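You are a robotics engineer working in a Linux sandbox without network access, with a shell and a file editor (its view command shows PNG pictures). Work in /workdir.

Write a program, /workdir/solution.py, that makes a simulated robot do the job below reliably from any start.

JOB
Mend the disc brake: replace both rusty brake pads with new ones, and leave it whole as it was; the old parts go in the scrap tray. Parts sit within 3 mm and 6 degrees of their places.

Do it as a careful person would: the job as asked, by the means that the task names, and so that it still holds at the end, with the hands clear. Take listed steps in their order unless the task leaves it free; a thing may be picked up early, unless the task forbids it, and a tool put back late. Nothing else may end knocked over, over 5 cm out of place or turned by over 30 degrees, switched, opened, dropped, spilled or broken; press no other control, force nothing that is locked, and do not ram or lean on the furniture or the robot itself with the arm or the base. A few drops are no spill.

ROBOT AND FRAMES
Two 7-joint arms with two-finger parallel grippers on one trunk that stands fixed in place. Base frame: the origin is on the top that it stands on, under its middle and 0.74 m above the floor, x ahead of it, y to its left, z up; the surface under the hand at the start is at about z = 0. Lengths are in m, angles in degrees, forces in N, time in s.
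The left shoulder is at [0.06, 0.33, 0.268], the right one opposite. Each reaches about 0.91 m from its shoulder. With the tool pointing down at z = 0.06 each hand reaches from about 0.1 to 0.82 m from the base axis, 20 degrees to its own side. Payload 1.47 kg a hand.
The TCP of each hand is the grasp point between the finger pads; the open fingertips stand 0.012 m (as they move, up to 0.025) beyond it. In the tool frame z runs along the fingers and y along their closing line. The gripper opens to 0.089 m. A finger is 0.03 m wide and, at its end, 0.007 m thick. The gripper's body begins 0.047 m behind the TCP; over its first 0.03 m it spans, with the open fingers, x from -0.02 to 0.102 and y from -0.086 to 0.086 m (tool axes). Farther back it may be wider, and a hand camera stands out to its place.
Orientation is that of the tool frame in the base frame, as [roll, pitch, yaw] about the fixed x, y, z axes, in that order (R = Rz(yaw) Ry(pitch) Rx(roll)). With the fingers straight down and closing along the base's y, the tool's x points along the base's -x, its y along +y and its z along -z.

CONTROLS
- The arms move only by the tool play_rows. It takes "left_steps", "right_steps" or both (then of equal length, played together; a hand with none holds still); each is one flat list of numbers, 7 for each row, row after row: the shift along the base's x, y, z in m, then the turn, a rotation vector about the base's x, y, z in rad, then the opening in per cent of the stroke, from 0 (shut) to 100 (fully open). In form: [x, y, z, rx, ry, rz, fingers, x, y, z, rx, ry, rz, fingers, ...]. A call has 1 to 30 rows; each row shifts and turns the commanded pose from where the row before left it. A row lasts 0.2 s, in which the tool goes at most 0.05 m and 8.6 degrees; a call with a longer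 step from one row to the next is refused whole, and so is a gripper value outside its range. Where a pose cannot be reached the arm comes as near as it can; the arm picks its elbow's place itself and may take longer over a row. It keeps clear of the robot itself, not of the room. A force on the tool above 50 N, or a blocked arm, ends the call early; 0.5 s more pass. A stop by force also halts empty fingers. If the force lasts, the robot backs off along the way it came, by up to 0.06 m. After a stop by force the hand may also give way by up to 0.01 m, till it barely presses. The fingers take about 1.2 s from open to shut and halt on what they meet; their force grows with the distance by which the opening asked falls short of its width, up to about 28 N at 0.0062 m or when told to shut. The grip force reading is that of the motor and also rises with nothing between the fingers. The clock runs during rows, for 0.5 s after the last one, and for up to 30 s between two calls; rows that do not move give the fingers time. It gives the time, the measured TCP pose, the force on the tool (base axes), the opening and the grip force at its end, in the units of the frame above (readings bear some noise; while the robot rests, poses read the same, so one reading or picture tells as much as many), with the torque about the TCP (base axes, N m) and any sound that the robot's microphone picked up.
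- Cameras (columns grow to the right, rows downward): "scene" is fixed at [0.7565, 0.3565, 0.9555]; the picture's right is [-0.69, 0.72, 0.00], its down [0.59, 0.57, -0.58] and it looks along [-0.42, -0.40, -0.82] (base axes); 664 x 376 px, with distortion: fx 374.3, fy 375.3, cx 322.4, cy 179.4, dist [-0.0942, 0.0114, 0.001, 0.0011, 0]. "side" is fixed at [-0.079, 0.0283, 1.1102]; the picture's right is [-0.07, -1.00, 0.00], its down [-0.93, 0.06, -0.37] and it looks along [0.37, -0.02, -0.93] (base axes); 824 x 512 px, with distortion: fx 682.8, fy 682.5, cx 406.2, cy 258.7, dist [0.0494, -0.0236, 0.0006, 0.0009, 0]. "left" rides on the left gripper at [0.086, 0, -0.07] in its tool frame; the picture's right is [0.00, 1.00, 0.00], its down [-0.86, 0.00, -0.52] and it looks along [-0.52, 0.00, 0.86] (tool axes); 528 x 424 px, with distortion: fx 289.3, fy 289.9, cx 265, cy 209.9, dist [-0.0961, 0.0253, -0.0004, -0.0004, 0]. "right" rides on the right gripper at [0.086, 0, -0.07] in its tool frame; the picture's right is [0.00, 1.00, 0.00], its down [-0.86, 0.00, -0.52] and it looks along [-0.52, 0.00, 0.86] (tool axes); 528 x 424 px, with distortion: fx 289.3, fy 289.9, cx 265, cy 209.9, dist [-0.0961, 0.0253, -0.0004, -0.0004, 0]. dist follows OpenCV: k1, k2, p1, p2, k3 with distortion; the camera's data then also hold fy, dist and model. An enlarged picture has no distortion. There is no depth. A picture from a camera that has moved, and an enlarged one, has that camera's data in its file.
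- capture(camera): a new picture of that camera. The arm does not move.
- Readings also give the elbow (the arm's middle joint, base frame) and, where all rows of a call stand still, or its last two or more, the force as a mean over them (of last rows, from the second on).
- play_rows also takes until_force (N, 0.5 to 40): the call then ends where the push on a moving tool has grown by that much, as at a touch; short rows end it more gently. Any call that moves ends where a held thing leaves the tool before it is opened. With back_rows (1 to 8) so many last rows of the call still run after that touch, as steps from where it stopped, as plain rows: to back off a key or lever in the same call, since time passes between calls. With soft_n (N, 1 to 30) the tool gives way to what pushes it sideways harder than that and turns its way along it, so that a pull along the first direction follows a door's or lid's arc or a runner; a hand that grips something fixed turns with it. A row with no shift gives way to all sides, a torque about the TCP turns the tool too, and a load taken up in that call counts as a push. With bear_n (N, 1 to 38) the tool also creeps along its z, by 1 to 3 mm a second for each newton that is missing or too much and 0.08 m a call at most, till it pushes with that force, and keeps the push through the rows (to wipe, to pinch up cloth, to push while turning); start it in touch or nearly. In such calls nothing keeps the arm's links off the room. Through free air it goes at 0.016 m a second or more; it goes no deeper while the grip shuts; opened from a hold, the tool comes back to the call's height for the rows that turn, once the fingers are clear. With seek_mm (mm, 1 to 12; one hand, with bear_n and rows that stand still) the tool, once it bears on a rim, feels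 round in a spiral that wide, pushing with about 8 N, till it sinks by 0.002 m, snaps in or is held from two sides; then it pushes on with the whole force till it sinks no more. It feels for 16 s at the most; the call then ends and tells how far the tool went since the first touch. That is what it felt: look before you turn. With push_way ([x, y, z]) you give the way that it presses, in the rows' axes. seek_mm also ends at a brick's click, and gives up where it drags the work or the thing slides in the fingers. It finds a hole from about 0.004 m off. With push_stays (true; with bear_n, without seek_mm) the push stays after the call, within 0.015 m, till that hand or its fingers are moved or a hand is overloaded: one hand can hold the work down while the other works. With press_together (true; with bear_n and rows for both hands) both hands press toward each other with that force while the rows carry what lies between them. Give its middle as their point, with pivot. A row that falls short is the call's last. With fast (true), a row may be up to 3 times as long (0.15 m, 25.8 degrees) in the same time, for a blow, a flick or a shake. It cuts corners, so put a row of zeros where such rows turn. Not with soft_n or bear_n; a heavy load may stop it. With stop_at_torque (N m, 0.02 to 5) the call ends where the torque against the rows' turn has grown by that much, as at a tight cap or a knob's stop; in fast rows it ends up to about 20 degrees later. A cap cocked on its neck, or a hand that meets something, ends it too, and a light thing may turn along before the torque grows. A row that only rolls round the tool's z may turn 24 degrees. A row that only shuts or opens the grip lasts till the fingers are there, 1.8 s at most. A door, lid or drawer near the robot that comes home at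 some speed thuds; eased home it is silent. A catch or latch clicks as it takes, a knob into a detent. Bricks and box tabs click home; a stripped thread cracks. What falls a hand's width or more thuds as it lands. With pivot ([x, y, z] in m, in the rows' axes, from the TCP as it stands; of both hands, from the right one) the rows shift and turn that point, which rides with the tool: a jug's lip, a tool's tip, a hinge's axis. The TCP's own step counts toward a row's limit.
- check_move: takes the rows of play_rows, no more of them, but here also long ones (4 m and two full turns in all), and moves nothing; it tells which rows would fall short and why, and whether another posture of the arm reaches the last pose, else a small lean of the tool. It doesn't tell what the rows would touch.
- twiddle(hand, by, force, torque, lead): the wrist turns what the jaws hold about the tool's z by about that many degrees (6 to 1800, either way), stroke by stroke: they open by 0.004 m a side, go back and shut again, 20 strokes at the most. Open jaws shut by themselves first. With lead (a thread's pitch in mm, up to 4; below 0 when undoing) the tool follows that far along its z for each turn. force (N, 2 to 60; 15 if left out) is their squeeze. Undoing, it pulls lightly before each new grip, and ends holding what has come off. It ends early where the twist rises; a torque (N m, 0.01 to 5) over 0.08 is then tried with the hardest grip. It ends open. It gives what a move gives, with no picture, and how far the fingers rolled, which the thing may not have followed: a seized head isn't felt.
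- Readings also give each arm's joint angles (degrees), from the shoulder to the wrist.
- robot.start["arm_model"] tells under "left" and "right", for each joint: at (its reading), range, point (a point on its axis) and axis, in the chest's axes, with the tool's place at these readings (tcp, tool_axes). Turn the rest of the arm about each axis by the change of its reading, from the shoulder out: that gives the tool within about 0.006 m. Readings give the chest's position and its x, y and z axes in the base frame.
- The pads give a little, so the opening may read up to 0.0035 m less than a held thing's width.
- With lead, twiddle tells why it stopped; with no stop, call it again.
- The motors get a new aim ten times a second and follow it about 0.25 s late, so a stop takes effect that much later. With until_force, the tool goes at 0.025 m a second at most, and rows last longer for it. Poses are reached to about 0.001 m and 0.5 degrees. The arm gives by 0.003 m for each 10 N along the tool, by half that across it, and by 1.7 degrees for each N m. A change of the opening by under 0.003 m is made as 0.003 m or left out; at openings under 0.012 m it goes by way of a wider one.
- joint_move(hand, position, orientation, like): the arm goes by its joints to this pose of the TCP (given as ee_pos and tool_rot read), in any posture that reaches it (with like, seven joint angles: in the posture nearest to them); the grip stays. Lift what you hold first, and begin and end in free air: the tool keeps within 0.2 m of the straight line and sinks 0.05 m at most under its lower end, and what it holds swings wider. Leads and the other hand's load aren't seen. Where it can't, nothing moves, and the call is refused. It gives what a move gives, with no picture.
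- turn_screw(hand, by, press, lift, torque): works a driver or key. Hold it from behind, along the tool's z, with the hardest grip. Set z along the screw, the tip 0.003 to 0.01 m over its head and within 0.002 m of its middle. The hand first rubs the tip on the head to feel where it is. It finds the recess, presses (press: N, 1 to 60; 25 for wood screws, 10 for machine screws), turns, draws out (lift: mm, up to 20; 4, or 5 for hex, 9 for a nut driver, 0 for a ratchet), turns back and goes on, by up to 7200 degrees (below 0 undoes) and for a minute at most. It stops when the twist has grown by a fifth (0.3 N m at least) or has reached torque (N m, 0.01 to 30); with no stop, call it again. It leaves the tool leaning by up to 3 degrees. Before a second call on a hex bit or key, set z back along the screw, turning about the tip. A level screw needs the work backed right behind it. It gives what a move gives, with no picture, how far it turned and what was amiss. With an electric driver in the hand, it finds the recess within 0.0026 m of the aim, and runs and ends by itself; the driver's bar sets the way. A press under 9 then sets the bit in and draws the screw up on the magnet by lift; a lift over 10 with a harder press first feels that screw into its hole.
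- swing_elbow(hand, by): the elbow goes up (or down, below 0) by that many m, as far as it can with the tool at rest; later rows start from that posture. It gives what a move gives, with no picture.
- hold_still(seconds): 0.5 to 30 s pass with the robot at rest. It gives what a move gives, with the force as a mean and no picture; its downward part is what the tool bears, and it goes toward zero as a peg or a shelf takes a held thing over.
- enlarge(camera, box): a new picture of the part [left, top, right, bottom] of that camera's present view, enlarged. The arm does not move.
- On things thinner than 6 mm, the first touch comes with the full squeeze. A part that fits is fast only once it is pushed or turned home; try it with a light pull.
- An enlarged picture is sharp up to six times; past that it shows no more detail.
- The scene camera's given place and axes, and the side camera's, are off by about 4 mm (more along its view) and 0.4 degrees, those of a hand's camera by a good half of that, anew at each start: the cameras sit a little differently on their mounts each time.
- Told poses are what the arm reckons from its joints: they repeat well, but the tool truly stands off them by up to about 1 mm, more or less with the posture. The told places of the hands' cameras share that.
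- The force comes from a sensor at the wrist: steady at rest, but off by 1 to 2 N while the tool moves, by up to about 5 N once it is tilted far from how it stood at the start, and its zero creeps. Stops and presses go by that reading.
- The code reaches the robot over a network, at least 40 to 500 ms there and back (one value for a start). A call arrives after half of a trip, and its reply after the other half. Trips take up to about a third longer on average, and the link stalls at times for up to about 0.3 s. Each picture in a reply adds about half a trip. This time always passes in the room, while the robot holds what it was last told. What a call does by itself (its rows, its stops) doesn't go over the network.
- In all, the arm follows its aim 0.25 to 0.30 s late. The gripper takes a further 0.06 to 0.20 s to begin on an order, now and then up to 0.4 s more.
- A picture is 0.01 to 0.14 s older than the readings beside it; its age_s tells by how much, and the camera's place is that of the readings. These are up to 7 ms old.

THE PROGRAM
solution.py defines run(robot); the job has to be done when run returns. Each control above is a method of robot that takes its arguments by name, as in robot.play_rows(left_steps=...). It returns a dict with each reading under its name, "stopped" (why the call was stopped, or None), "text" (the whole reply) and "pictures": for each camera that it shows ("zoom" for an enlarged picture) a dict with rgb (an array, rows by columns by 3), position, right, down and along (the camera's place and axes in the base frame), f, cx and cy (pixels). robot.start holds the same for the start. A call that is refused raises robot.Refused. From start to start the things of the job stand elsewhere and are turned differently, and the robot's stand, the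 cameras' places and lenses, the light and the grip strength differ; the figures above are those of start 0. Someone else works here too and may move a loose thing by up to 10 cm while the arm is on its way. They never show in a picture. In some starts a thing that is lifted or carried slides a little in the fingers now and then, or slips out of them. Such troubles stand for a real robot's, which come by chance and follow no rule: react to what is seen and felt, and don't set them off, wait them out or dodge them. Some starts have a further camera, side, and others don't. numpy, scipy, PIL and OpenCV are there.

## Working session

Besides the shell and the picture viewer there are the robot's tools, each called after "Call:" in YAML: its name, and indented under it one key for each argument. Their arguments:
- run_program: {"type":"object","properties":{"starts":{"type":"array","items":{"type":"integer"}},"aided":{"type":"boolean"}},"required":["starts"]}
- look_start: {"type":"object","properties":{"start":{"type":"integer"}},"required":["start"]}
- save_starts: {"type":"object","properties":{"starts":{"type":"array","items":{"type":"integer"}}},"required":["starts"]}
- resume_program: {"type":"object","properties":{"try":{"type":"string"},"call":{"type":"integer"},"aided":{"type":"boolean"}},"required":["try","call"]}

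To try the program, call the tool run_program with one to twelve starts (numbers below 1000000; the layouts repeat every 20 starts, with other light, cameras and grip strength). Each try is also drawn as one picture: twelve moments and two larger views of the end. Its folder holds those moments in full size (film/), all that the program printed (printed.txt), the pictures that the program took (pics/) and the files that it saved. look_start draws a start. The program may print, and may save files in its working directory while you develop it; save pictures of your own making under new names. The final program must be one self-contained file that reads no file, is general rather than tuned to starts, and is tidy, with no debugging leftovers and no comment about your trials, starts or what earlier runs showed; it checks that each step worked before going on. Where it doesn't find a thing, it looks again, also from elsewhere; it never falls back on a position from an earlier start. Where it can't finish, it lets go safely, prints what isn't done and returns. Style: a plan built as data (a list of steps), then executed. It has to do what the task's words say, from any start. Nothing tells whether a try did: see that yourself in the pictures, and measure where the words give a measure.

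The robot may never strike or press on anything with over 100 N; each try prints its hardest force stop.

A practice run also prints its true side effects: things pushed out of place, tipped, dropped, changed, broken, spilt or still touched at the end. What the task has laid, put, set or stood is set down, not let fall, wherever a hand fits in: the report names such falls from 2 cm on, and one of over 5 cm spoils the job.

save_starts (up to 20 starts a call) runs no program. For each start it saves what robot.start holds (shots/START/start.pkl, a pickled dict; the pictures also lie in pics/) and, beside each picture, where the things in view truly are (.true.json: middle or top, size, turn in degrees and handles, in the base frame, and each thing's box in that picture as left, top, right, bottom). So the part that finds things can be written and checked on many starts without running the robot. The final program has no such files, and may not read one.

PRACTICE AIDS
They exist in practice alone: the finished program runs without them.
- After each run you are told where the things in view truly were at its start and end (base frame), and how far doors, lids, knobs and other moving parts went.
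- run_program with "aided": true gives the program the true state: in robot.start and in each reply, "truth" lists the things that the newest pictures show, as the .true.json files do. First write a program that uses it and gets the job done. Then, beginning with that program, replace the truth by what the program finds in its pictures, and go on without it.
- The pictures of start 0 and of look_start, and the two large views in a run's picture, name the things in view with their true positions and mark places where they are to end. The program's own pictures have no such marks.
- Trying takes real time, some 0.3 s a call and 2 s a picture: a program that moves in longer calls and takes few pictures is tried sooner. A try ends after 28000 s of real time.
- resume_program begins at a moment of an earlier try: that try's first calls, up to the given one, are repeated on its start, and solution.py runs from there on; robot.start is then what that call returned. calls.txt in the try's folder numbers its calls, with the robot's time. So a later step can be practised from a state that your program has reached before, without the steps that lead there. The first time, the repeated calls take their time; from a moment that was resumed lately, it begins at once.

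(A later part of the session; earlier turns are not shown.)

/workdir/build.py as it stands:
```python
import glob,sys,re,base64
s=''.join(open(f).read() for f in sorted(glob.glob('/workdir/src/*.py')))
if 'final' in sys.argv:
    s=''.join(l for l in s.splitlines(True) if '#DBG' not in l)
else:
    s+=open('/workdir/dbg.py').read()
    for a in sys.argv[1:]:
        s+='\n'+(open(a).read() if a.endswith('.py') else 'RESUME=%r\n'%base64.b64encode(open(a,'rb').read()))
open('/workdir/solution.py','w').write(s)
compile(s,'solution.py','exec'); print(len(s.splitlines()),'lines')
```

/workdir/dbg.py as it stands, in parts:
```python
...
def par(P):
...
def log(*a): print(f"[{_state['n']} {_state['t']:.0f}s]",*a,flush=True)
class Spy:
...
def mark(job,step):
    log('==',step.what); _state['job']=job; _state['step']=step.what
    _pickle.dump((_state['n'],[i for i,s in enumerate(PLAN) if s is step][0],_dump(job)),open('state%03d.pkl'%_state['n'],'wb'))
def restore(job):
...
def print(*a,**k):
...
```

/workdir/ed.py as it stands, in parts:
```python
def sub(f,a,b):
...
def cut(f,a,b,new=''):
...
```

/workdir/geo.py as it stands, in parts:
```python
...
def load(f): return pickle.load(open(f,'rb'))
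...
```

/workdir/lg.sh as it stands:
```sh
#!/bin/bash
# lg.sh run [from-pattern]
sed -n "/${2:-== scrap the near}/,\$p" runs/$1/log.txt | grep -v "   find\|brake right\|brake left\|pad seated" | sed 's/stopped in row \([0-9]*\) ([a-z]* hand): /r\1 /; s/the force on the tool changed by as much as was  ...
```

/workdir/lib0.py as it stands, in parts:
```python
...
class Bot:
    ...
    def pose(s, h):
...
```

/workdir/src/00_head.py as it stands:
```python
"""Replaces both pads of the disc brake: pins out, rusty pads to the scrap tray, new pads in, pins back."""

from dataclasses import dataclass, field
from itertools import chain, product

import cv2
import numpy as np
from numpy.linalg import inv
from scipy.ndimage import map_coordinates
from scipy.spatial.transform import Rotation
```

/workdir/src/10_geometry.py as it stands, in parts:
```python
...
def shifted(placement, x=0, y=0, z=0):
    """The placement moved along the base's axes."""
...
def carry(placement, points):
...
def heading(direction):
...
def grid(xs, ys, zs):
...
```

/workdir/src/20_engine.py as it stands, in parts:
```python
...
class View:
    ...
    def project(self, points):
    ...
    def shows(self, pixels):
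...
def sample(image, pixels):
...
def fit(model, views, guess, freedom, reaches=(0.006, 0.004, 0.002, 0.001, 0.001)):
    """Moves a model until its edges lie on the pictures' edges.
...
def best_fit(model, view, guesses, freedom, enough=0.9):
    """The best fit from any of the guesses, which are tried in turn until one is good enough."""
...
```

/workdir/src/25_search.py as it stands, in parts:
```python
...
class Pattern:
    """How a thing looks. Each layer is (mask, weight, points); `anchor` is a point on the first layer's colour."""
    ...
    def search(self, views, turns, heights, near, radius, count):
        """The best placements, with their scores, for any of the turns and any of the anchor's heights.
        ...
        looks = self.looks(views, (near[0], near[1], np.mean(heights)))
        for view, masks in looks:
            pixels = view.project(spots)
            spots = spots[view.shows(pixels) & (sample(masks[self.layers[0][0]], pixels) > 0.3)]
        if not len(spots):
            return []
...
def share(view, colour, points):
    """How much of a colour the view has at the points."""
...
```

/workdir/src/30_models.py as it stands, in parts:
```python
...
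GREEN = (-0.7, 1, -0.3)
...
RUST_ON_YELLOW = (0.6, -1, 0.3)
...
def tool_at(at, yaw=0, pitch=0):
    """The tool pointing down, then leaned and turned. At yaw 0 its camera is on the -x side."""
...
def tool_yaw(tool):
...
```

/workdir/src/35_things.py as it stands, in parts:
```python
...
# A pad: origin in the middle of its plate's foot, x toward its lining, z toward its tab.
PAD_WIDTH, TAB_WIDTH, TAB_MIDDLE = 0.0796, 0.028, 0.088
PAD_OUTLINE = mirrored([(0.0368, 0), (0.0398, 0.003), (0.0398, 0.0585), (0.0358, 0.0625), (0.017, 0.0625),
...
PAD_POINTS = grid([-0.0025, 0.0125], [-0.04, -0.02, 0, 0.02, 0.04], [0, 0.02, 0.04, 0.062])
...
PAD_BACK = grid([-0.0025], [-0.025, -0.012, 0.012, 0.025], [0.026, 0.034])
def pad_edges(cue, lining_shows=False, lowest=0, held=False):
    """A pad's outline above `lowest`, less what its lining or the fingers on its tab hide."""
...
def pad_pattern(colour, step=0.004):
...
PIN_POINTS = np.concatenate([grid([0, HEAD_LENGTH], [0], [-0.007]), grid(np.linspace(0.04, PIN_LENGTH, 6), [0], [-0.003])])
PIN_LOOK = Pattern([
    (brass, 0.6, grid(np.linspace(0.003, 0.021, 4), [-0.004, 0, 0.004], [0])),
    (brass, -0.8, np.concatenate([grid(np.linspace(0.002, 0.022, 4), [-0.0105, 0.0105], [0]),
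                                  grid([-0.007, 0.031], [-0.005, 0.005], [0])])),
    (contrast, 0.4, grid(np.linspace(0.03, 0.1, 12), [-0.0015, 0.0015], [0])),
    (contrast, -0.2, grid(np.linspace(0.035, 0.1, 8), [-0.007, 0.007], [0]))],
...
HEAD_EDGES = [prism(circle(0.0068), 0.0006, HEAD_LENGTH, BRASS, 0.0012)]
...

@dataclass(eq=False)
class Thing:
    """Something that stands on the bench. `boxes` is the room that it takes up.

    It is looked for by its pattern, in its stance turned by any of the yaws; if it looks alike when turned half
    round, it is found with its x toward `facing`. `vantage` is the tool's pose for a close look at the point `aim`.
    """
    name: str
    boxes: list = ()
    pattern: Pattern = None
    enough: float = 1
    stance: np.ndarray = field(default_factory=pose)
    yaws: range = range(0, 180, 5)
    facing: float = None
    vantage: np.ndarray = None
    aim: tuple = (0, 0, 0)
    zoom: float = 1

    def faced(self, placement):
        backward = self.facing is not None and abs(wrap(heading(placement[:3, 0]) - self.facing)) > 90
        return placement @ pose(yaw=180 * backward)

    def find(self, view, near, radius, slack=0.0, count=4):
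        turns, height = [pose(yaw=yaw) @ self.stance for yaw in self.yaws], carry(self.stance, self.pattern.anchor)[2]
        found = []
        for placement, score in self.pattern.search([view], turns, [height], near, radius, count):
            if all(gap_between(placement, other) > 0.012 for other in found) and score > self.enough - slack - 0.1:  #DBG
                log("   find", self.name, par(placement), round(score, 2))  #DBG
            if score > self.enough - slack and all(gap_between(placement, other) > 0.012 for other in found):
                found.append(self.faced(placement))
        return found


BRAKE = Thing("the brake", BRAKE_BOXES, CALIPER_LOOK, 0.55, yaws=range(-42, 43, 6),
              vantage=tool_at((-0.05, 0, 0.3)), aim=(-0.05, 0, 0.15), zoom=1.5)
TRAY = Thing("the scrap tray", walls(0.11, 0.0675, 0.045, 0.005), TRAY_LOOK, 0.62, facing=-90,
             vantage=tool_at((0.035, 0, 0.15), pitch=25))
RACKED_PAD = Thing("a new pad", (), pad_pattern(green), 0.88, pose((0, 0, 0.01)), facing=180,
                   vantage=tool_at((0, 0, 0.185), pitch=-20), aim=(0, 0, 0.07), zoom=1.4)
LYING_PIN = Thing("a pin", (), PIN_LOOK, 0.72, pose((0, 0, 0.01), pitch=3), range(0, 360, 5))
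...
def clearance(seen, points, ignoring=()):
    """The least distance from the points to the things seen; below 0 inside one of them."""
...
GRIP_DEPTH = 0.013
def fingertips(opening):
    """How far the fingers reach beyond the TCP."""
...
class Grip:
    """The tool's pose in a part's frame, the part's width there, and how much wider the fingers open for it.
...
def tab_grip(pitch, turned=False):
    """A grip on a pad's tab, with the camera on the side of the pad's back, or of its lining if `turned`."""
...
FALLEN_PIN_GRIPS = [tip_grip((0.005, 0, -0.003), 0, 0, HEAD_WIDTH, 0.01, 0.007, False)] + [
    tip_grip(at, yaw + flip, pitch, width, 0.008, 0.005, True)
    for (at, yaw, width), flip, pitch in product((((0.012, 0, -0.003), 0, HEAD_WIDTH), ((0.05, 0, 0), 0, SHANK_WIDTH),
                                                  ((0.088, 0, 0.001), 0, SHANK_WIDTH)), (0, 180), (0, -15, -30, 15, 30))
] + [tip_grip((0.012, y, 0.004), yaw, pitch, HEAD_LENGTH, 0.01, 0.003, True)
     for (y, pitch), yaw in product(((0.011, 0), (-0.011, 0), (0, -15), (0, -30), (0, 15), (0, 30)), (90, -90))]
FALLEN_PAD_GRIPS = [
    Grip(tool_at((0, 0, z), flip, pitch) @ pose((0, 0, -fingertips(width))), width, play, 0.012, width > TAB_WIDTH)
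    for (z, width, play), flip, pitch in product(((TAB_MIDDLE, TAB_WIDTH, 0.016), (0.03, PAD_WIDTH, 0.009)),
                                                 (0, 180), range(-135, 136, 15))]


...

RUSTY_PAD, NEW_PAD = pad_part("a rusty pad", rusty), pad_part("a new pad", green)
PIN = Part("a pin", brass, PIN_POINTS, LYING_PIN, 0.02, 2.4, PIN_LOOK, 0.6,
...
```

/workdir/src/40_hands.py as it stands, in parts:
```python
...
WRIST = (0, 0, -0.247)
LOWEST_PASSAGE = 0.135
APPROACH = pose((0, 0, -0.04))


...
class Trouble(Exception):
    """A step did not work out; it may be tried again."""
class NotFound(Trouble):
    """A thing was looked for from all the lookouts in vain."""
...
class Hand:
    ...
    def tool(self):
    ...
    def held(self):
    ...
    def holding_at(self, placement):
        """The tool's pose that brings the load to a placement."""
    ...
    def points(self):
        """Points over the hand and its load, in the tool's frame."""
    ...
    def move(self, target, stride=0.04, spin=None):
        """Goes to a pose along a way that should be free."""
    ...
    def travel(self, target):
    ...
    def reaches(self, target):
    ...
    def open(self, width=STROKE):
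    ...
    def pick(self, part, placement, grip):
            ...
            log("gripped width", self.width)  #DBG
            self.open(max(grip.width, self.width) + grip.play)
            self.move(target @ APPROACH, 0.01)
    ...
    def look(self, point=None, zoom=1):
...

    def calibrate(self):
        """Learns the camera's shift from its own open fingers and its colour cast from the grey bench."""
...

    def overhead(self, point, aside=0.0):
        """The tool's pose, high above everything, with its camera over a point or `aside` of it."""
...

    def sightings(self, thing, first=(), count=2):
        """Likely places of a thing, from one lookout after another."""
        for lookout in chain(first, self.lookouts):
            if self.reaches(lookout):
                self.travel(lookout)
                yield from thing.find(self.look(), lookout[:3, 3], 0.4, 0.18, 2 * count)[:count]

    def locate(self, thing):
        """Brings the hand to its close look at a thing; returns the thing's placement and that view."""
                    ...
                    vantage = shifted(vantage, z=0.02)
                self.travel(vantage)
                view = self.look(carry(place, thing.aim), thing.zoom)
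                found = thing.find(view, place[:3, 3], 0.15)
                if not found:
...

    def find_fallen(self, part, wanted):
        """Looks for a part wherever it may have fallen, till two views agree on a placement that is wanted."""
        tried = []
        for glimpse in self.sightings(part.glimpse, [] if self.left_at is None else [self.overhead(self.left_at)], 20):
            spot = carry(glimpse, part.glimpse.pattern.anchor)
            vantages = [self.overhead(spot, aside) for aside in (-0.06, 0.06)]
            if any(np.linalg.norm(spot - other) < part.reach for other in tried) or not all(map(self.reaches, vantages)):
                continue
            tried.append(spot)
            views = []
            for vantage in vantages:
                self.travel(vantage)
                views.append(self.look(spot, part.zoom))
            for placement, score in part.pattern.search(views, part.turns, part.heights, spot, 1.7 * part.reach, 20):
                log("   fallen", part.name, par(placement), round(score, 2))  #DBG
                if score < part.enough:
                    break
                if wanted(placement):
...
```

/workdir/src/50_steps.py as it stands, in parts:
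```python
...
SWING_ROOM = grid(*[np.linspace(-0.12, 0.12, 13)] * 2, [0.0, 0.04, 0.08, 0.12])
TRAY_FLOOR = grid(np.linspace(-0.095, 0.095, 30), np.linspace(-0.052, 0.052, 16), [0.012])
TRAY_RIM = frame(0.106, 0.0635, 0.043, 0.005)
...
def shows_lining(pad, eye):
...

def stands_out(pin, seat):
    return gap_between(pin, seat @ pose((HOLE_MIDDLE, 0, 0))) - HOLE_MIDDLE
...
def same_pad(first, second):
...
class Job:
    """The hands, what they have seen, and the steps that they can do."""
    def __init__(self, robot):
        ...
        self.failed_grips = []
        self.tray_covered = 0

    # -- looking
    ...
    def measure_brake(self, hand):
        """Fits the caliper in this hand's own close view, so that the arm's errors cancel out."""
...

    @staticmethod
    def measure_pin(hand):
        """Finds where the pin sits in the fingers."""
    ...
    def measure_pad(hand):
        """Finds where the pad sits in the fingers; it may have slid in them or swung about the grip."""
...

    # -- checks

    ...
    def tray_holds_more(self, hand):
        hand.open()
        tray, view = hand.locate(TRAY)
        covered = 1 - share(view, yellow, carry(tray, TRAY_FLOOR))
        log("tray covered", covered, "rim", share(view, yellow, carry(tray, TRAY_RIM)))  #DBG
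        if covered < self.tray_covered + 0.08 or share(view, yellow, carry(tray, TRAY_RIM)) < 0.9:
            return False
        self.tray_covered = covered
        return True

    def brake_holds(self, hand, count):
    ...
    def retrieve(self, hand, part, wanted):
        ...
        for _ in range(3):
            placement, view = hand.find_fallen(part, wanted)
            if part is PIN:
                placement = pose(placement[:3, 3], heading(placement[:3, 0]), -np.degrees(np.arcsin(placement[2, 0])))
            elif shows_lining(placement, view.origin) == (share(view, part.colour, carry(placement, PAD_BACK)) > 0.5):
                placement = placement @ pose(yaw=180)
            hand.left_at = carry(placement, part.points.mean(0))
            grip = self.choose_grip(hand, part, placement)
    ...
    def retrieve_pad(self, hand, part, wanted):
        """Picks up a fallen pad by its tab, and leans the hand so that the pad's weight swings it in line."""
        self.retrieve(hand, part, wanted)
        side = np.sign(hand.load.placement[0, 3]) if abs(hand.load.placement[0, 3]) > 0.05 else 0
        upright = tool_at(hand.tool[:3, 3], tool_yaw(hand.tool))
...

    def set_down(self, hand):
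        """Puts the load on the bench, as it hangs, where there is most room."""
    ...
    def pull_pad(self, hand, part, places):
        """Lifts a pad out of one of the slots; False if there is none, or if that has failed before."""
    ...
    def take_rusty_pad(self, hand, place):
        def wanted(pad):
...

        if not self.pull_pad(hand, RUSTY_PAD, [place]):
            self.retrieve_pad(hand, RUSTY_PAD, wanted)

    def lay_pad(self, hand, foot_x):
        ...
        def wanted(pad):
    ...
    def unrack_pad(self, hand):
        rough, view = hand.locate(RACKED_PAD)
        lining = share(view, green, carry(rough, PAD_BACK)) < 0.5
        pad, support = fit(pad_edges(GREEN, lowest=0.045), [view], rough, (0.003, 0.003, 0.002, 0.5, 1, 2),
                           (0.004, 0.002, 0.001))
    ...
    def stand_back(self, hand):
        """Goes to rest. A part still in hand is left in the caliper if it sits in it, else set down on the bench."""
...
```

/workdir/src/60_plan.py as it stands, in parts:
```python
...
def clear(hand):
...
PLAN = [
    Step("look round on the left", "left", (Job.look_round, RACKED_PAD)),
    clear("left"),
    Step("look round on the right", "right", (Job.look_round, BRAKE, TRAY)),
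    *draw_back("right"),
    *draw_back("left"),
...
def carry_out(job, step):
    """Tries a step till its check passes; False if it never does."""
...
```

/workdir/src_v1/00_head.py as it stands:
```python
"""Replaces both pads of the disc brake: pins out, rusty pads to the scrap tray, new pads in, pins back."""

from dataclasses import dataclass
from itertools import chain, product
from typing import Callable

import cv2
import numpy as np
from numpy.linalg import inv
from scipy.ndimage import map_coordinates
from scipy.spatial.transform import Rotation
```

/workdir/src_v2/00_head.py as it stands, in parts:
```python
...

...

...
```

View /workdir/v/a.png

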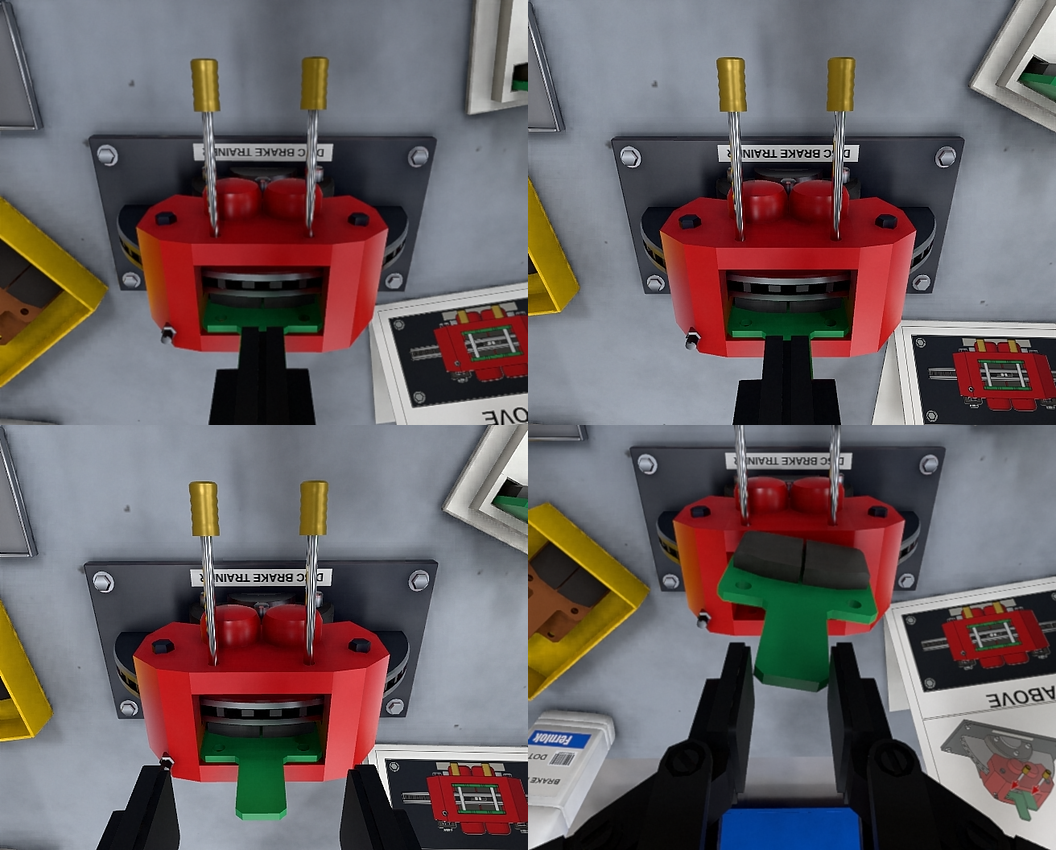

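```bash
cd /workdir && for r in runs/024_* runs/025_*; do echo $r $(stat -c %y $r/log.txt | cut -c12-19) $(ls $r | wc -l); done; nproc; ls runs/025_start9; python3 - <<'E'
import pickle
p=pickle.load(open('/workdir/runs/025_start8/p327.pkl','rb'))
t=p['truth']; t=t['things'] if isinstance(t,dict) else t
for x in t: print(x)
E
for s in 1 2 7 9; do echo "##### $s"; ./lg.sh 025_start$s "== scrap the near" 170 | grep -v "there\|STOP" | head -50; done
```

```text
runs/024_start0 07:25:54 74
runs/024_start16 07:27:23 74
runs/024_start17 07:31:50 73
runs/024_start6 07:29:45 73
runs/025_start1 18:22:36 66
runs/025_start2 18:22:42 84
runs/025_start5 18:24:55 97
runs/025_start7 18:20:57 57
runs/025_start8 18:21:57 83
runs/025_start9 18:20:21 63
2
calls.txt
film
film.png
log.txt
p003.pkl
p004.pkl
p008.pkl
p009.pkl
p011.pkl
p031.pkl
p033.pkl
p052.pkl
p054.pkl
p071.pkl
p073.pkl
p096.pkl
p098.pkl
p118.pkl
p120.pkl
p134.pkl
p136.pkl
p157.pkl
p160.pkl
p177.pkl
p180.pkl
p196.pkl
p197.pkl
p209.pkl
p213.pkl
p215.pkl
p217.pkl
p236.pkl
p238.pkl
p241.pkl
p245.pkl
p247.pkl
p267.pkl
p269.pkl
p271.pkl
p273.pkl
p275.pkl
pics
printed.txt
solution.py
state000.pkl
state004.pkl
state005.pkl
state009.pkl
state031.pkl
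state052.pkl
state071.pkl
state096.pkl
state118.pkl
state134.pkl
state157.pkl
state177.pkl
state209.pkl
state211.pkl
state236.pkl
state267.pkl
state269.pkl
state271.pkl
state273.pkl
{'name': 'new brake pad', 'centre': [0.408, 0.024, 0.153], 'size': [0.08, 0.015, 0.114], 'yaw': 90.0, 'tilt': 0, 'foot_top_z': [0.096, 0.21]}
{'name': 'new brake pad', 'centre': [0.267, 0.069, 0.008], 'size': [0.08, 0.015, 0.114], 'yaw': -175.0, 'tilt': 90, 'foot_top_z': [0.0, 0.015]}
{'name': 'retaining pin', 'centre': [0.31, 0.052, 0.145], 'size': [0.014, 0.014, 0.105], 'yaw': -88.0, 'tilt': 97, 'foot_top_z': [0.13, 0.159]}
{'name': 'retaining pin', 'centre': [0.31, -0.003, 0.145], 'size': [0.014, 0.014, 0.105], 'yaw': -88.0, 'tilt': 96, 'foot_top_z': [0.131, 0.159]}
{'name': 'rusty brake pad', 'centre': [0.422, -0.343, 0.012], 'size': [0.08, 0.015, 0.114], 'yaw': -174.0, 'tilt': 90, 'foot_top_z': [0.004, 0.019]}
{'name': 'rusty brake pad', 'centre': [0.415, -0.278, 0.024], 'size': [0.08, 0.015, 0.114], 'yaw': 7.0, 'tilt': 76, 'foot_top_z': [0.003, 0.045]}
{'name': 'scrap tray inside', 'top': [0.421, -0.313, 0.004], 'size': [0.21, 0.124], 'yaw': -83.0}
{'name': 'pad holder', 'centre': [0.246, 0.255, 0.014], 'size': [0.13, 0.13, 0.028], 'yaw': -113.0, 'tilt': 0, 'foot_top_z': [0.0, 0.028]}
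{'name': 'leaflet', 'centre': [0.615, 0.347, 0.133], 'size': [0.42, 0.193, 0.265], 'yaw': -92.0, 'tilt': 0, 'foot_top_z': [0.0, 0.265]}
##### 1
[145 227s] == scrap the near rusty pad
[164 261s] pad in hand [ 0.5  0.3 -0.7  0.1  0.3 -0.1] [ 510.2 -201.4   92.2   -0.4   60.5 -107.4] tool [  -9.6    0.6  100.1 -179.7   35.4 -179.6] 1.0
[168 270s] laid 59.0154 0.0895 [ 477.3 -302.    34.5  179.9  -25.5   73. ] [-0.6 -0.3  2.1]
[175 280s] tray covered 0.3088 rim 0.9999
[175 280s] == scrap the far rusty pad
[195 317s] pad in hand [-2.6 -0.3 -0.1 -0.2  0.7 -0.4] [ 507.7 -201.8   92.9    0.   -59.2   72.4] tool [   8.7   -0.7   98.8 -179.8   34.3    0.2] 0.9776
[198 317s] DROPPED a rusty pad at [0.4967, -0.2366, 0.1195] width 0.0
[199 326s] LOST a rusty pad [ 519.9 -159.6   61.5   -0.1  -59.2   72.9] the held thing left the tool
scrap the far rusty pad: a rusty pad slipped out of the fingers
[204 331s] tray covered 0.3350 rim 1.0
[204 331s] == scrap the far rusty pad
[216 348s]    fallen a rusty pad [ 504.5 -225.9   19.1 -136.1   87.4  111.9] 0.83
[216 348s]    fallen a rusty pad [ 503.5 -225.6   21.4  122.9   85.1   11.5] 0.83
[216 348s]    fallen a rusty pad [ 503.1 -224.5   22.7   99.6   81.8  -11.6] 0.82
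[216 348s]    fallen a rusty pad [ 505.2 -226.7   27.5 -130.5   80.5  117.3] 0.82
[216 348s]    fallen a rusty pad [ 504.  -225.5   18.1   49.7   79.1  -61.6] 0.81
[216 348s]    fallen a rusty pad [ 500.7 -233.8   -8.9   -8.4   58.9 -121.2] 0.76
[216 348s]    fallen a rusty pad [ 499.1 -239.   -19.8    3.    50.1 -108. ] 0.74
[216 348s]    fallen a rusty pad [ 502.2 -222.7   27.8   55.8   65.1  -51.5] 0.73
[216 348s]    fallen a rusty pad [ 500.9 -240.    73.8 -143.8   52.3  109.5] 0.72
[217 348s] grip 36 0.028 False [ 478.7 -312.6   52.   158.8    1.8 -101.3] 0.0093
[227 378s] gripped width 0.0
scrap the far rusty pad: the fingers did not get hold of a rusty pad
[234 392s] tray covered 0.3556 rim 1.0
[234 392s] == scrap the far rusty pad
[246 408s]    fallen a rusty pad [ 497.7 -221.2   42.5  175.3   82.7   51.7] 0.81
[246 408s]    fallen a rusty pad [ 497.7 -221.    42.   169.8   83.5   46.2] 0.81
[246 408s]    fallen a rusty pad [ 497.7 -221.    42.2  169.8   83.5   46.2] 0.81
[246 408s]    fallen a rusty pad [ 497.4 -221.1   43.2  178.1   82.7   54.6] 0.81
[246 408s]    fallen a rusty pad [ 496.8 -224.4   54.2 -172.5   74.3   63. ] 0.81
[246 408s]    fallen a rusty pad [ 498.  -221.4   43.2   20.    86.  -104.3] 0.78
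[246 408s]    fallen a rusty pad [ 488.1 -232.5   89.4  176.2   47.4   52.5] 0.65
[247 408s] grip 37 0.028 False [ 453.1 -285.9   53.2 -177.4   -2.5 -124.8] -0.0004
[254 434s] touched [-0.4 -1.3  9.4 -0.1 -0.2  0.2]
[256 437s] gripped width 0.0
scrap the far rusty pad: the fingers did not get hold of a rusty pad
[265 454s] tray covered 0.5305 rim 1.0
[265 454s] == clear the right hand
[267 459s] == fit the first new pad
[271 470s] racked pad True [ 190.5  213.9    9.8   -0.     0.3 -144.6] 0.9545
[285 497s] pad in hand [-0.8  0.1  0.9  0.1  0.7  0.2] [ 413.6   75.4  192.9   -0.     0.6 -179.6] tool [  3.5   0.5  99.7 179.8  18.9  -0.1] 0.9179
[290 507s] pad down [-1.   0.1  0.  -0.1  0.1 -0.1] [ 0.3 -0.4 -2. ]
[295 513s] == fit the second new pad
[299 522s] racked pad False [ 252.6  258.3    9.5   -0.     0.7 -144.4] 0.9545
[314 550s] pad in hand [-0.2 -0.3  0.3 -0.1  0.  -0.2] [366.   76.  191.6   0.2   0.1   0. ] tool [ -4.5  -0.5  99.9 179.9  20.2 179.7] 0.9241
[320 560s] pad down [ 1.2 -0.3 -1.5 -0.1 -0.4  0.2] [1.4 1.  3.6]
Done.
##### 2
[148 195s] == scrap the near rusty pad
[166 221s] pad in hand [ 7.9 -1.5 -1.6 -0.3 -5.1 -0. ] [ 482.5 -245.6   86.7   -0.5   54.8  -93.3] tool [  -6.4    0.8  101.1  179.8   29.8 -179.9] 0.9798
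[170 229s] laid 54.7881 0.0898 [ 475.2 -347.9   34.8 -180.   -25.    86.4] [-1.7 -0.4  1.8]
[177 237s] tray covered 0.3131 rim 0.9996
[177 237s] == scrap the far rusty pad
[194 261s] DROPPED a rusty pad at [0.441, -0.1478, 0.3455] width 0.0
[195 268s] LOST a rusty pad [ 411.6 -116.3  256.3   -0.1  -30.1  133. ] the held thing left the tool
scrap the far rusty pad: a rusty pad slipped out of the fingers
[199 273s] tray covered 0.3125 rim 0.9987
[199 273s] == scrap the far rusty pad
[211 288s]    fallen a rusty pad [ 479.7 -253.1   18.   119.1   87.6   26.9] 0.8
[211 288s]    fallen a rusty pad [ 479.1 -253.1   19.5  112.6   84.9   20.7] 0.8
[211 288s]    fallen a rusty pad [ 479.5 -253.1   21.6  105.6   81.6   13.3] 0.8
[211 288s]    fallen a rusty pad [ 480.  -253.1   20.6   97.7   81.8    5.2] 0.8
[211 288s]    fallen a rusty pad [ 480.4 -254.7   26.1 -147.6   81.3  120. ] 0.8
[211 288s]    fallen a rusty pad [ 481.2 -255.5   -2.3   15.8   74.1  -77.5] 0.79
[211 288s]    fallen a rusty pad [ 480.1 -253.5    9.7   42.5   72.9  -49.3] 0.78
[211 288s]    fallen a rusty pad [ 479.5 -259.1   43.   176.1   67.3   83.5] 0.75
[211 288s]    fallen a rusty pad [ 482.8 -264.5  -22.5   25.8   56.3  -65.3] 0.73
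[211 288s]    fallen a rusty pad [ 480.3 -260.7    2.8   17.3   57.4  -72.7] 0.68
[211 288s]    fallen a rusty pad [ 475.9 -286.9   57.    -3.4    2.7 -116. ] 0.62
[212 288s] grip 28 0.028 False [ 479.6 -294.6  168.   176.6    2.7 -116. ] 0.1070
[222 313s] gripped width 0.0
scrap the far rusty pad: the fingers did not get hold of a rusty pad
[228 326s] tray covered 0.3120 rim 0.9969
[228 326s] == scrap the far rusty pad
[240 339s]    fallen a rusty pad [ 481.1 -253.9   18.7  123.    86.3   29.5] 0.81
[240 339s]    fallen a rusty pad [ 481.  -253.9   18.8  118.9   85.3   25.4] 0.81
[240 339s]    fallen a rusty pad [ 480.8 -253.9   18.1  109.    84.6   15.6] 0.81
[240 339s]    fallen a rusty pad [ 481.6 -254.6   26.7 -141.    80.7  125.6] 0.81
[240 339s]    fallen a rusty pad [ 479.3 -252.3   22.2   70.1   76.9  -21.7] 0.79
[240 339s]    fallen a rusty pad [ 480.9 -255.1    6.1   39.2   70.7  -52.6] 0.78
[240 339s]    fallen a rusty pad [ 482.  -262.8   51.4 -173.9   59.3   92.4] 0.73
[240 339s]    fallen a rusty pad [ 480.3 -265.3   56.1  179.4   55.4   85.7] 0.72
[240 339s]    fallen a rusty pad [ 479.6 -284.6  -40.     0.4   32.1  -93.8] 0.65
[240 339s]    fallen a rusty pad [ 479.4 -302.5   94.1 -172.9   29.4  -32.8] 0.6
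[265 365s]    fallen a rusty pad [ 481.2 -253.7   26.1  144.1   82.2   50.2] 0.83
[265 365s]    fallen a rusty pad [ 480.4 -253.9   25.8 -178.7   82.8   88.1] 0.83
[265 365s]    fallen a rusty pad [ 481.1 -254.8   28.4  139.    80.5   44.9] 0.83
[265 365s]    fallen a rusty pad [ 480.3 -254.6    9.4   10.7   83.4  -82.3] 0.82
[265 365s]    fallen a rusty pad [ 480.7 -255.8   28.2   86.3   80.8   -7. ] 0.81
[265 365s]    fallen a rusty pad [ 479.9 -277.2   71.  -178.6   40.2   87.9] 0.71
[265 365s]    fallen a rusty pad [ 480.2 -288.5   78.2 -178.    28.2   87.8] 0.67
[266 365s] grip 75 0.0796 True [ 478.8 -306.8   65.6  178.2   16.8  -93.7] 0.0121
[275 390s] gripped width 0.0
scrap the far rusty pad: the fingers did not get hold of a rusty pad
[282 404s] tray covered 0.3109 rim 0.9999
[282 404s] == scrap the far rusty pad
[294 416s]    fallen a rusty pad [ 479.4 -252.9   20.7  102.    84.     9.2] 0.81
[294 416s]    fallen a rusty pad [ 481.2 -253.    19.4 -107.    87.   159.1] 0.81
##### 7
[139 186s] == scrap the near rusty pad
[158 214s] pad in hand [ 1.2 -0.1 -0.8  0.1 -0.8  0.1] [ 437.7 -303.2   91.7   -0.5   59.1  -90.5] tool [  -6.7    0.1  100.3 -180.    34.2 -179.9] 0.9931
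[162 223s] laid 59.5563 0.0895 [ 441.5 -407.5   35.3 -180.   -25.    91.5] [ 0.  -0.5  2. ]
[169 232s] tray covered 0.3019 rim 0.9997
[169 232s] == scrap the far rusty pad
[184 252s] DROPPED a rusty pad at [0.4068, -0.0758, 0.2647] width 0.0
[185 258s] LOST a rusty pad [414.  -76.3 165.7   0.2   0.  179.8] the held thing left the tool
scrap the far rusty pad: a rusty pad slipped out of the fingers
[189 265s] tray covered 0.3007 rim 0.9998
[189 265s] == scrap the far rusty pad
[207 296s] pad in hand [-2.6  0.2 -0.5 -0.4  1.2  0. ] [ 440.  -301.4   92.8   -0.4  -59.6   90.1] tool [   7.9   -0.9   99.3 -179.7   34.3    0.1] 0.9552
[212 306s] laid 58.9117 0.0886 [ 441.1 -349.1   48.2 -179.9  -25.    91.1] [ 0.3 -0.4 -0.3]
[219 314s] tray covered 0.4307 rim 0.9999
[219 314s] == clear the right hand
[221 319s] == fit the first new pad
[225 331s] racked pad True [ 213.7  182.9   10.5   -0.1   -0.  -145.3] 0.9454
[237 344s] DROPPED a new pad at [0.2174, 0.1857, 0.1281] width 0.0279
fit the first new pad: the left arm was stopped: None
[238 349s] == fit the first new pad
[242 358s] pad in hand [  0.7  -0.8 -18.8  -0.1  -1.2   0. ] [ 411.   -72.9  173.4   -0.1   -1.5 -180. ] tool [  6.5   0.9 118.7 180.   21.    0.1] 0.6268
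[250 369s] pad down [-0.4 -0.3 -1.3  0.  -0.1 -0. ] [ 2.4 -0.6  1.1]
[254 374s] == fit the second new pad
[258 382s] racked pad False [ 276.6  226.8   10.    -0.1    0.4 -145.4] 0.9545
[274 408s] pad in hand [-0.1  1.  -0.  -0.2  0.5 -0.1] [366.6 -72.5 192.2  -0.4   0.5  -0.7] tool [  -4.5   -1.2  100.  -179.9   20.3 -179.7] 0.9172
[282 418s] pad down [ 0.7 -0.5 -1.7  0.1 -0.2 -0. ] [1.3 0.2 2.9]
Done.
##### 9
[134 179s] == scrap the near rusty pad
[153 203s] DROPPED a rusty pad at [0.4467, -0.3452, 0.1501] width 0.0
[154 209s] LOST a rusty pad [ 406.9 -272.8   95.1   -0.6   60.6  -61.9] the held thing left the tool
scrap the near rusty pad: a rusty pad slipped out of the fingers
[157 212s] tray covered 0.3095 rim 0.9999
[157 212s] == scrap the far rusty pad
[172 232s] DROPPED a rusty pad at [0.3529, -0.0271, 0.2643] width 0.0
[173 237s] LOST a rusty pad [359.8 -28.1 166.5   0.4  -0.4 179.1] the held thing left the tool
scrap the far rusty pad: a rusty pad slipped out of the fingers
[177 244s] tray covered 0.3068 rim 0.9990
[177 244s] == scrap the far rusty pad
[197 274s] pad in hand [-2.5 -0.1 -0.9 -0.4  0.  -0.2] [ 418.9 -287.7   89.8    0.5  -59.7  118.5] tool [ 10.8  -0.3 100.  180.   35.    0.3] 0.8731
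[202 283s] laid 57.8364 0.0894 [ 444.  -328.4   48.3 -179.9  -25.2  119.2] [-0.8  0.   0.3]
[209 290s] tray covered 0.5500 rim 0.9997
[209 290s] == clear the right hand
[211 295s] == fit the first new pad
[217 307s] racked pad True [285.2 284.1  10.1   0.   -0.1 155. ] 0.9454
[233 325s] DROPPED a new pad at [0.327, 0.1138, 0.3442] width 0.0
[234 332s] LOST a new pad [ 328.1  118.1  243.5   -0.3    0.2 -110.2] the held thing left the tool
fit the first new pad: a new pad slipped out of the fingers
[236 335s] == fit the first new pad
[247 344s]    fallen a new pad [ 272.8  173.9   17.  -135.5   87.    70.9] 0.84
[248 344s] grip 34 0.028 False [ 193.6  133.6   36.9  177.9    2.1 -153.6] 0.0160
[267 388s] pad in hand [ 49.6   1.1  24.7  -0.2 -33.7  -0.2] [311.7 -25.  216.8  -0.2 -33.8 180. ] tool [   4.4   -1.7   96.  -179.6   33.7    0.4] 0.2462
fit the first new pad: the pad in the fingers is not seen clearly
[267 388s] == fit the first new pad
[269 390s] pad in hand [ 53.3   1.6  37.2   1.7 -39.8  -1.2] [308.4 -25.8 229.1   1.7 -39.6 178.5] tool [  3.8  -0.   87.8 178.7  39.8   0.1] 0.2985
fit the first new pad: the pad in the fingers is not seen clearly
[269 390s] == fit the first new pad
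[271 391s] pad in hand [ 50.9   1.2  30.1  -0.2 -35.1   0.2] [310.6 -25.2 222.3  -0.3 -35.2 180. ] tool [   2.5   -1.3   92.2 -179.9   35.1   -0.1] 0.2388
fit the first new pad: the pad in the fingers is not seen clearly
[271 391s] == fit the first new pad
[273 393s] pad in hand [ 48.8   0.7  24.1  -0.4 -29.7   0.4] [ 312.6  -24.8  216.3   -0.5  -29.8 -179.9] tool [  -1.3   -1.1   96.1 -179.7   29.7   -0.2] 0.2391
fit the first new pad: the pad in the fingers is not seen clearly
[273 393s] == fit the first new pad
[275 394s] pad in hand [ 48.4   0.8  23.5  -0.3 -29.3  -0.2] [ 312.9  -24.   214.8   -0.4  -29.6 -180. ] tool [  -1.4   -1.5   96.5 -179.6   29.3    0.4] 0.2391
fit the first new pad: the pad in the fingers is not seen clearly
[275 394s] == clear the left hand
```

```bash
cd /workdir && cp -r src src_v5 && python3 - <<'E'
from ed import *
# search: majority of the views
sub(R,'''        for view, masks in looks:
            pixels = view.project(spots)
            spots = spots[view.shows(pixels) & (sample(masks[self.layers[0][0]], pixels) > 0.3)]
''','''        votes = 0
        for view, masks in looks:
            pixels = view.project(spots)
            votes = votes + (view.shows(pixels) & (sample(masks[self.layers[0][0]], pixels) > 0.3))
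        spots = spots[votes > len(views) / 2]
''')
sub(T,'''FALLEN_PAD_GRIPS = [
    Grip(tool_at((0, 0, z), flip, pitch) @ pose((0, 0, -fingertips(width))), width, play, 0.012, width > TAB_WIDTH)
    for (z, width, play), flip, pitch in product(((TAB_MIDDLE, TAB_WIDTH, 0.016), (0.03, PAD_WIDTH, 0.009)),
                                                 (0, 180), range(-135, 136, 15))]
''','''FALLEN_PAD_GRIPS = [tab_grip(pitch, turned) for pitch, turned in product(range(-45, 46, 15), (False, True))] + [
    Grip(tool_at((0, 0, z), flip, pitch) @ pose((0, 0, -fingertips(width))), width, play, 0.004,
         makeshift=width > TAB_WIDTH or abs(pitch) > 105)
    for (z, width, play), flip, pitch in product(((TAB_END, TAB_WIDTH, 0.016), (0.03, PAD_WIDTH, 0.009)),
                                                 (0, 180), range(-165, 181, 15)) if abs(pitch) > 45]
''')
sub(T,'PAD_WIDTH, TAB_WIDTH, TAB_MIDDLE = 0.0796, 0.028, 0.088','PAD_WIDTH, TAB_WIDTH, TAB_MIDDLE, TAB_END = 0.0796, 0.028, 0.088, 0.095')
cut(T,'@dataclass(eq=False)\nclass Part:','@@@END' if False else 'RUSTY_PAD, NEW_PAD =','''@dataclass(eq=False)
class Part:
    """Something that is carried, with points over its body, and how to find and grip it should it fall.

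    `glimpse` shows where it may lie, to within `reach`. There its `pattern` is tried in all of the `turns` and
    `heights`, in views enlarged by `zoom`, and the best matches are put to the test with its `edges`.
    """
    name: str
    colour: callable
    points: np.ndarray
    grips: list
    glimpse: Thing
    reach: float
    zoom: float
    pattern: Pattern
    turns: list
    heights: np.ndarray
    edges: list
    freedom: tuple

    def find(self, views, near):
        """Its placements that the views bear out, the surest first."""
        matches = self.pattern.search(views, self.turns, self.heights, near, 1.7 * self.reach, 12)
        fits = [(*fit(self.edges, views, placement, self.freedom), score) for placement, score in matches if score > 0.4]
        fits = sorted(fits, key=lambda entry: -entry[1] - entry[2])
        for placement, support, score in fits[:3]: log("   fallen", self.name, par(placement), round(support, 2), round(score, 2))  #DBG
        return [placement for placement, support, score in fits if support > 0.5 and support + score > 1.1]


def pad_part(name, colour, cue):
    patch = Pattern([(colour, 1, grid([-0.007, 0.007], [-0.007, 0.007], [0]))], (0, 0, 0), 0.008)
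    turns = [pose(yaw=way, pitch=tilt) @ pose(yaw=yaw, pitch=90) for tilt, ways in ((0, 1), (25, 6), (50, 10), (75, 12))
             for way in np.arange(ways) * 360 / ways for yaw in range(0, 360, 15)]
    return Part(name, colour, PAD_POINTS, FALLEN_PAD_GRIPS, Thing(name, (), patch, 0.7, pose((0, 0, 0.02)), range(1)),
                0.07, 1.2, pad_pattern(colour, 0.007), turns, np.arange(0.005, 0.25, 0.02),
                pad_edges(cue, lowest=0.045), (0.01, 0.01, 0.01, 15, 15, 15))


''')
s=open(T).read(); s=s[:s.index('RUSTY_PAD, NEW_PAD =')]+'''RUSTY_PAD, NEW_PAD = pad_part("a rusty pad", rusty, RUST_ON_YELLOW), pad_part("a new pad", green, GREEN)
PIN = Part("a pin", brass, PIN_POINTS, FALLEN_PIN_GRIPS, LYING_PIN, 0.02, 2.4, PIN_LOOK,
           [pose(yaw=yaw, pitch=pitch) for yaw, pitch in product(range(0, 360, 5), (3, 15, -10))],
           np.arange(0.007, 0.04, 0.006), HEAD_EDGES, (0.003, 0.003, 0.003, 0, 1, 1))

'''; open(T,'w').write(s)

sub(H,'self.open(max(grip.width, self.width) + grip.play)','self.open(self.width + 0.005)')
sub(H,'''    def calibrate(self):''','''    def look_from(self, vantage, point=None, zoom=1):
        self.travel(vantage)
        if not self.load and self.width < 0.02:
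            self.open()
        return self.look(point, zoom)

    def calibrate(self):''')
cut(H,'    def overhead(self','    def sightings','''    def overhead(self, point, aside=(0, 0)):
        """The tool's pose, high above everything, with its camera over a point or `aside` of it."""
        yaw = heading(np.subtract(point, self.shoulder)) + 40 * self.outward
        return pose((point[0], point[1], 0), yaw) @ tool_at((0.05 + aside[0], aside[1], 0.31), pitch=22)

    def can_look_from(self, vantage):
        return np.linalg.norm((carry(vantage, WRIST) - self.shoulder)[:2]) > 0.2 and self.reaches(vantage)

''')
sub(H,'''            if self.reaches(lookout):
                self.travel(lookout)
                yield from thing.find(self.look(), lookout[:3, 3], 0.4, 0.18, 2 * count)[:count]''','''            if self.can_look_from(lookout):
                yield from thing.find(self.look_from(lookout), lookout[:3, 3], 0.4, 0.18, 2 * count)[:count]''')
sub(H,'''                self.travel(vantage)
                view = self.look(carry(place, thing.aim), thing.zoom)
''','''                view = self.look_from(vantage, carry(place, thing.aim), thing.zoom)
''')
s=open(H).read(); s=s[:s.index('    def find_fallen')]+'''    def find_fallen(self, part, wanted):
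        """Looks for a part wherever it may have fallen, till views from several sides show one that is wanted."""
        tried = []
        for glimpse in self.sightings(part.glimpse, [] if self.left_at is None else [self.overhead(self.left_at)], 20):
            spot = carry(glimpse, part.glimpse.pattern.anchor)
            if any(np.linalg.norm(spot - other) < part.reach for other in tried):
                continue
            tried.append(spot)
            vantages = filter(self.can_look_from, (self.overhead(spot, aside) for aside in ASIDES))
            views = [self.look_from(vantage, spot, part.zoom) for vantage in islice(vantages, 3)]
            log("   spot", spot, len(views))  #DBG
            for placement in part.find(views, spot) if len(views) > 1 else ():
                if wanted(placement):
                    return placement, views
        raise NotFound(f"{part.name} was not found")

'''; open(H,'w').write(s)
sub(H,'APPROACH = pose((0, 0, -0.04))','APPROACH = pose((0, 0, -0.04))\nASIDES = ((0.03, -0.13), (-0.12, 0), (0.03, 0.13), (0.12, 0), (0, 0))')
sub('src/00_head.py','chain, product','chain, islice, product')

sub(S,'''def stands_out(pin''','''def right_way_round(pad, part, view):
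    """The pad's placement, turned about if the view shows its other face."""
    lining_shows = share(view, part.colour, carry(pad, PAD_BACK)) < 0.5
    return pad @ pose(yaw=180 * (lining_shows != shows_lining(pad, view.origin)))


def stands_out(pin''')
cut(S,'    @staticmethod\n    def measure_pad','    # -- checks','''    def measure_pad(self, hand):
        """Finds where the pad sits in the fingers; it may have slid in them or swung about the grip.

        A pad that cannot be made out, or that hangs by the very tip of its tab, is set down to be gripped afresh.
        """
        part = hand.load.part
        view = hand.look(carry(hand.held, (0, 0, 0.05)), 1.3)
        grip, looks = hand.tool @ pose((0, 0, GRIP_DEPTH)), part.pattern.looks([view], hand.held[:3, 3])
        slides = grid(np.arange(-0.012, 0.013, 0.003), [0], np.arange(-0.009, 0.031, 0.003)) @ grip[:3, :3].T
        guesses = []
        for swing in range(-60, 61, 5):
            swung = grip @ pose(pitch=swing) @ inv(grip) @ hand.held
            scores = part.pattern.scores(looks, swung, slides) - 3 * np.linalg.norm(slides, axis=1) - 0.002 * abs(swing)
            guesses.append((scores.max(), shifted(swung, *slides[scores.argmax()])))
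        guesses = [guess for _, guess in sorted(guesses, key=lambda entry: -entry[0])]
        about = inv(guesses[0]) @ right_way_round(guesses[0], part, view)
        model = pad_edges(part.edges[0].cue, shows_lining(hand.held @ about, view.origin), held=True)
        pad, support = best_fit(model, view, [guess @ about for guess in (hand.held, *guesses)],
                                (0.005, 0.002, 0.005, 1, 5, 2), 0.82)
        log("pad in hand", par(inv(hand.held) @ pad), par(pad), "tool", par(inv(pad) @ hand.tool), support)  #DBG
        hand.load.placement = inv(hand.tool) @ pad
        if support < 0.45 or carry(inv(pad) @ hand.tool, (0, 0, fingertips(TAB_WIDTH)))[2] > 0.106:
            self.set_down(hand)
            raise Trouble(f"{part.name} does not sit well in the fingers")

''')
sub(S,'''            placement, view = hand.find_fallen(part, wanted)
''','''            placement, views = hand.find_fallen(part, wanted)
''')
sub(S,'''            elif shows_lining(placement, view.origin) == (share(view, part.colour, carry(placement, PAD_BACK)) > 0.5):
                placement = placement @ pose(yaw=180)
''','''            else:
                squarest = max(views, key=lambda view: abs(carry(inv(placement), view.origin)[0]))
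                placement = right_way_round(placement, part, squarest)
''')
cut(S,'        side = np.sign(hand.load.placement[0, 3])','    def set_down','''        side = np.sign(hand.load.placement[0, 3]) * (hand.load.grip.deeper > 0)
        upright = tool_at(hand.tool[:3, 3], tool_yaw(hand.tool))
        height = 0.33 if clearance(self.seen, carry(upright, SWING_ROOM)) < 0 else 0.2
        upright = shifted(upright, z=max(0, height - upright[2, 3]))
        hand.move(shifted(hand.tool, z=upright[2, 3] - hand.tool[2, 3]), 0.01)
        if side:
            hand.move(upright @ pose(pitch=30 * side))
            hand.play([np.zeros(6)] * 10)
            turned = carry(inv(hand.load.placement), (0, 0, -0.1))[0] * side > 0
            hand.load.placement = inv(tab_grip(0, turned).tool @ pose((0, 0, -0.014)))
        hand.move(upright)
        self.measure_pad(hand)

''')
sub(S,'''        hand.open()
        tray, view = hand.locate(TRAY)
        covered = 1 - share(view, yellow, carry(tray, TRAY_FLOOR))
        log("tray covered", covered, "rim", share(view, yellow, carry(tray, TRAY_RIM)))  #DBG
        if covered < self.tray_covered + 0.08 or share(view, yellow, carry(tray, TRAY_RIM)) < 0.9:
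            return False
        self.tray_covered = covered
        return True
''','''        """A slight change in the tray counts only once no rusty pad has been found outside it."""
        tray, view = hand.locate(TRAY)
        growth = 1 - share(view, yellow, carry(tray, TRAY_FLOOR)) - self.tray_covered
        plainly = growth > 0.08 and share(view, yellow, carry(tray, TRAY_RIM)) > 0.9
        log("tray growth", growth, "rim", share(view, yellow, carry(tray, TRAY_RIM)))  #DBG
        if not (plainly or self.none_outside and growth > 0.005):
            return False
        self.tray_covered, self.none_outside = self.tray_covered + growth, False
        return True
''')
sub(S,'''        self.tray_covered = 0
''','''        self.tray_covered, self.none_outside = 0, False
''')
sub(S,'''        if not self.pull_pad(hand, RUSTY_PAD, [place]):
            self.retrieve_pad(hand, RUSTY_PAD, wanted)
''','''        try:
            return self.pull_pad(hand, RUSTY_PAD, [place]) or self.retrieve_pad(hand, RUSTY_PAD, wanted)
        except NotFound:
            self.none_outside = True
            raise
''')
sub(S,'''        lining = share(view, green, carry(rough, PAD_BACK)) < 0.5
''','''        lining = share(view, green, carry(rough, PAD_BACK)) < 0.5
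''')
sub('dbg.py',"[i for i,s in enumerate(PLAN) if s is step][0]","([i for i,s in enumerate(PLAN) if s is step]+[0])[0]")
E
cat > loop.py <<'E'
import random as _random
def let_fall(hand):
    wide=hand.load.grip.width+0.01; hand.left_at=carry(hand.held,hand.load.part.points.mean(0))
    log('DROPPED',hand.load.part.name,par(hand.held))
    hand.open(wide); hand.play([np.zeros(6)]*3); hand.open(0)
def run(robot):
    robot=Spy(robot); job=Job(robot); rng=_random.Random(str(robot.start['left_ee_pos'])+SALT)
    for step in PLAN[:3]+[clear('right')]: carry_out(job,step)
    hand=job.left; job.measure_brake(hand)
    job.unrack_pad(hand); home=hand.tool
    for k in range(CYCLES):
        try:
            if hand.load:
                goal=hand.holding_at(job.brake_for[hand]@pose((0,0.06,0.23)))
                f=rng.random(); at=home[:3,3]*(1-f)+goal[:3,3]*f; at[2]=rng.uniform(0.25,0.34) if f<0.5 else 0.34
                hand.travel(tool_at(at,rng.uniform(-30,170),rng.uniform(-20,0)))
                let_fall(hand)
            job.failed_grips.clear()
            job.retrieve_pad(hand,NEW_PAD,lambda pad: not same_pad(pad,job.seen[RACKED_PAD]))
            log('RETRIEVED')
        except (Trouble,robot.Refused) as t: log('TROUBLE',t)
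    job.stand_back(hand)
SALT='a'; CYCLES=5
E
python3 build.py loop.py
```

```text
1526 lines
```

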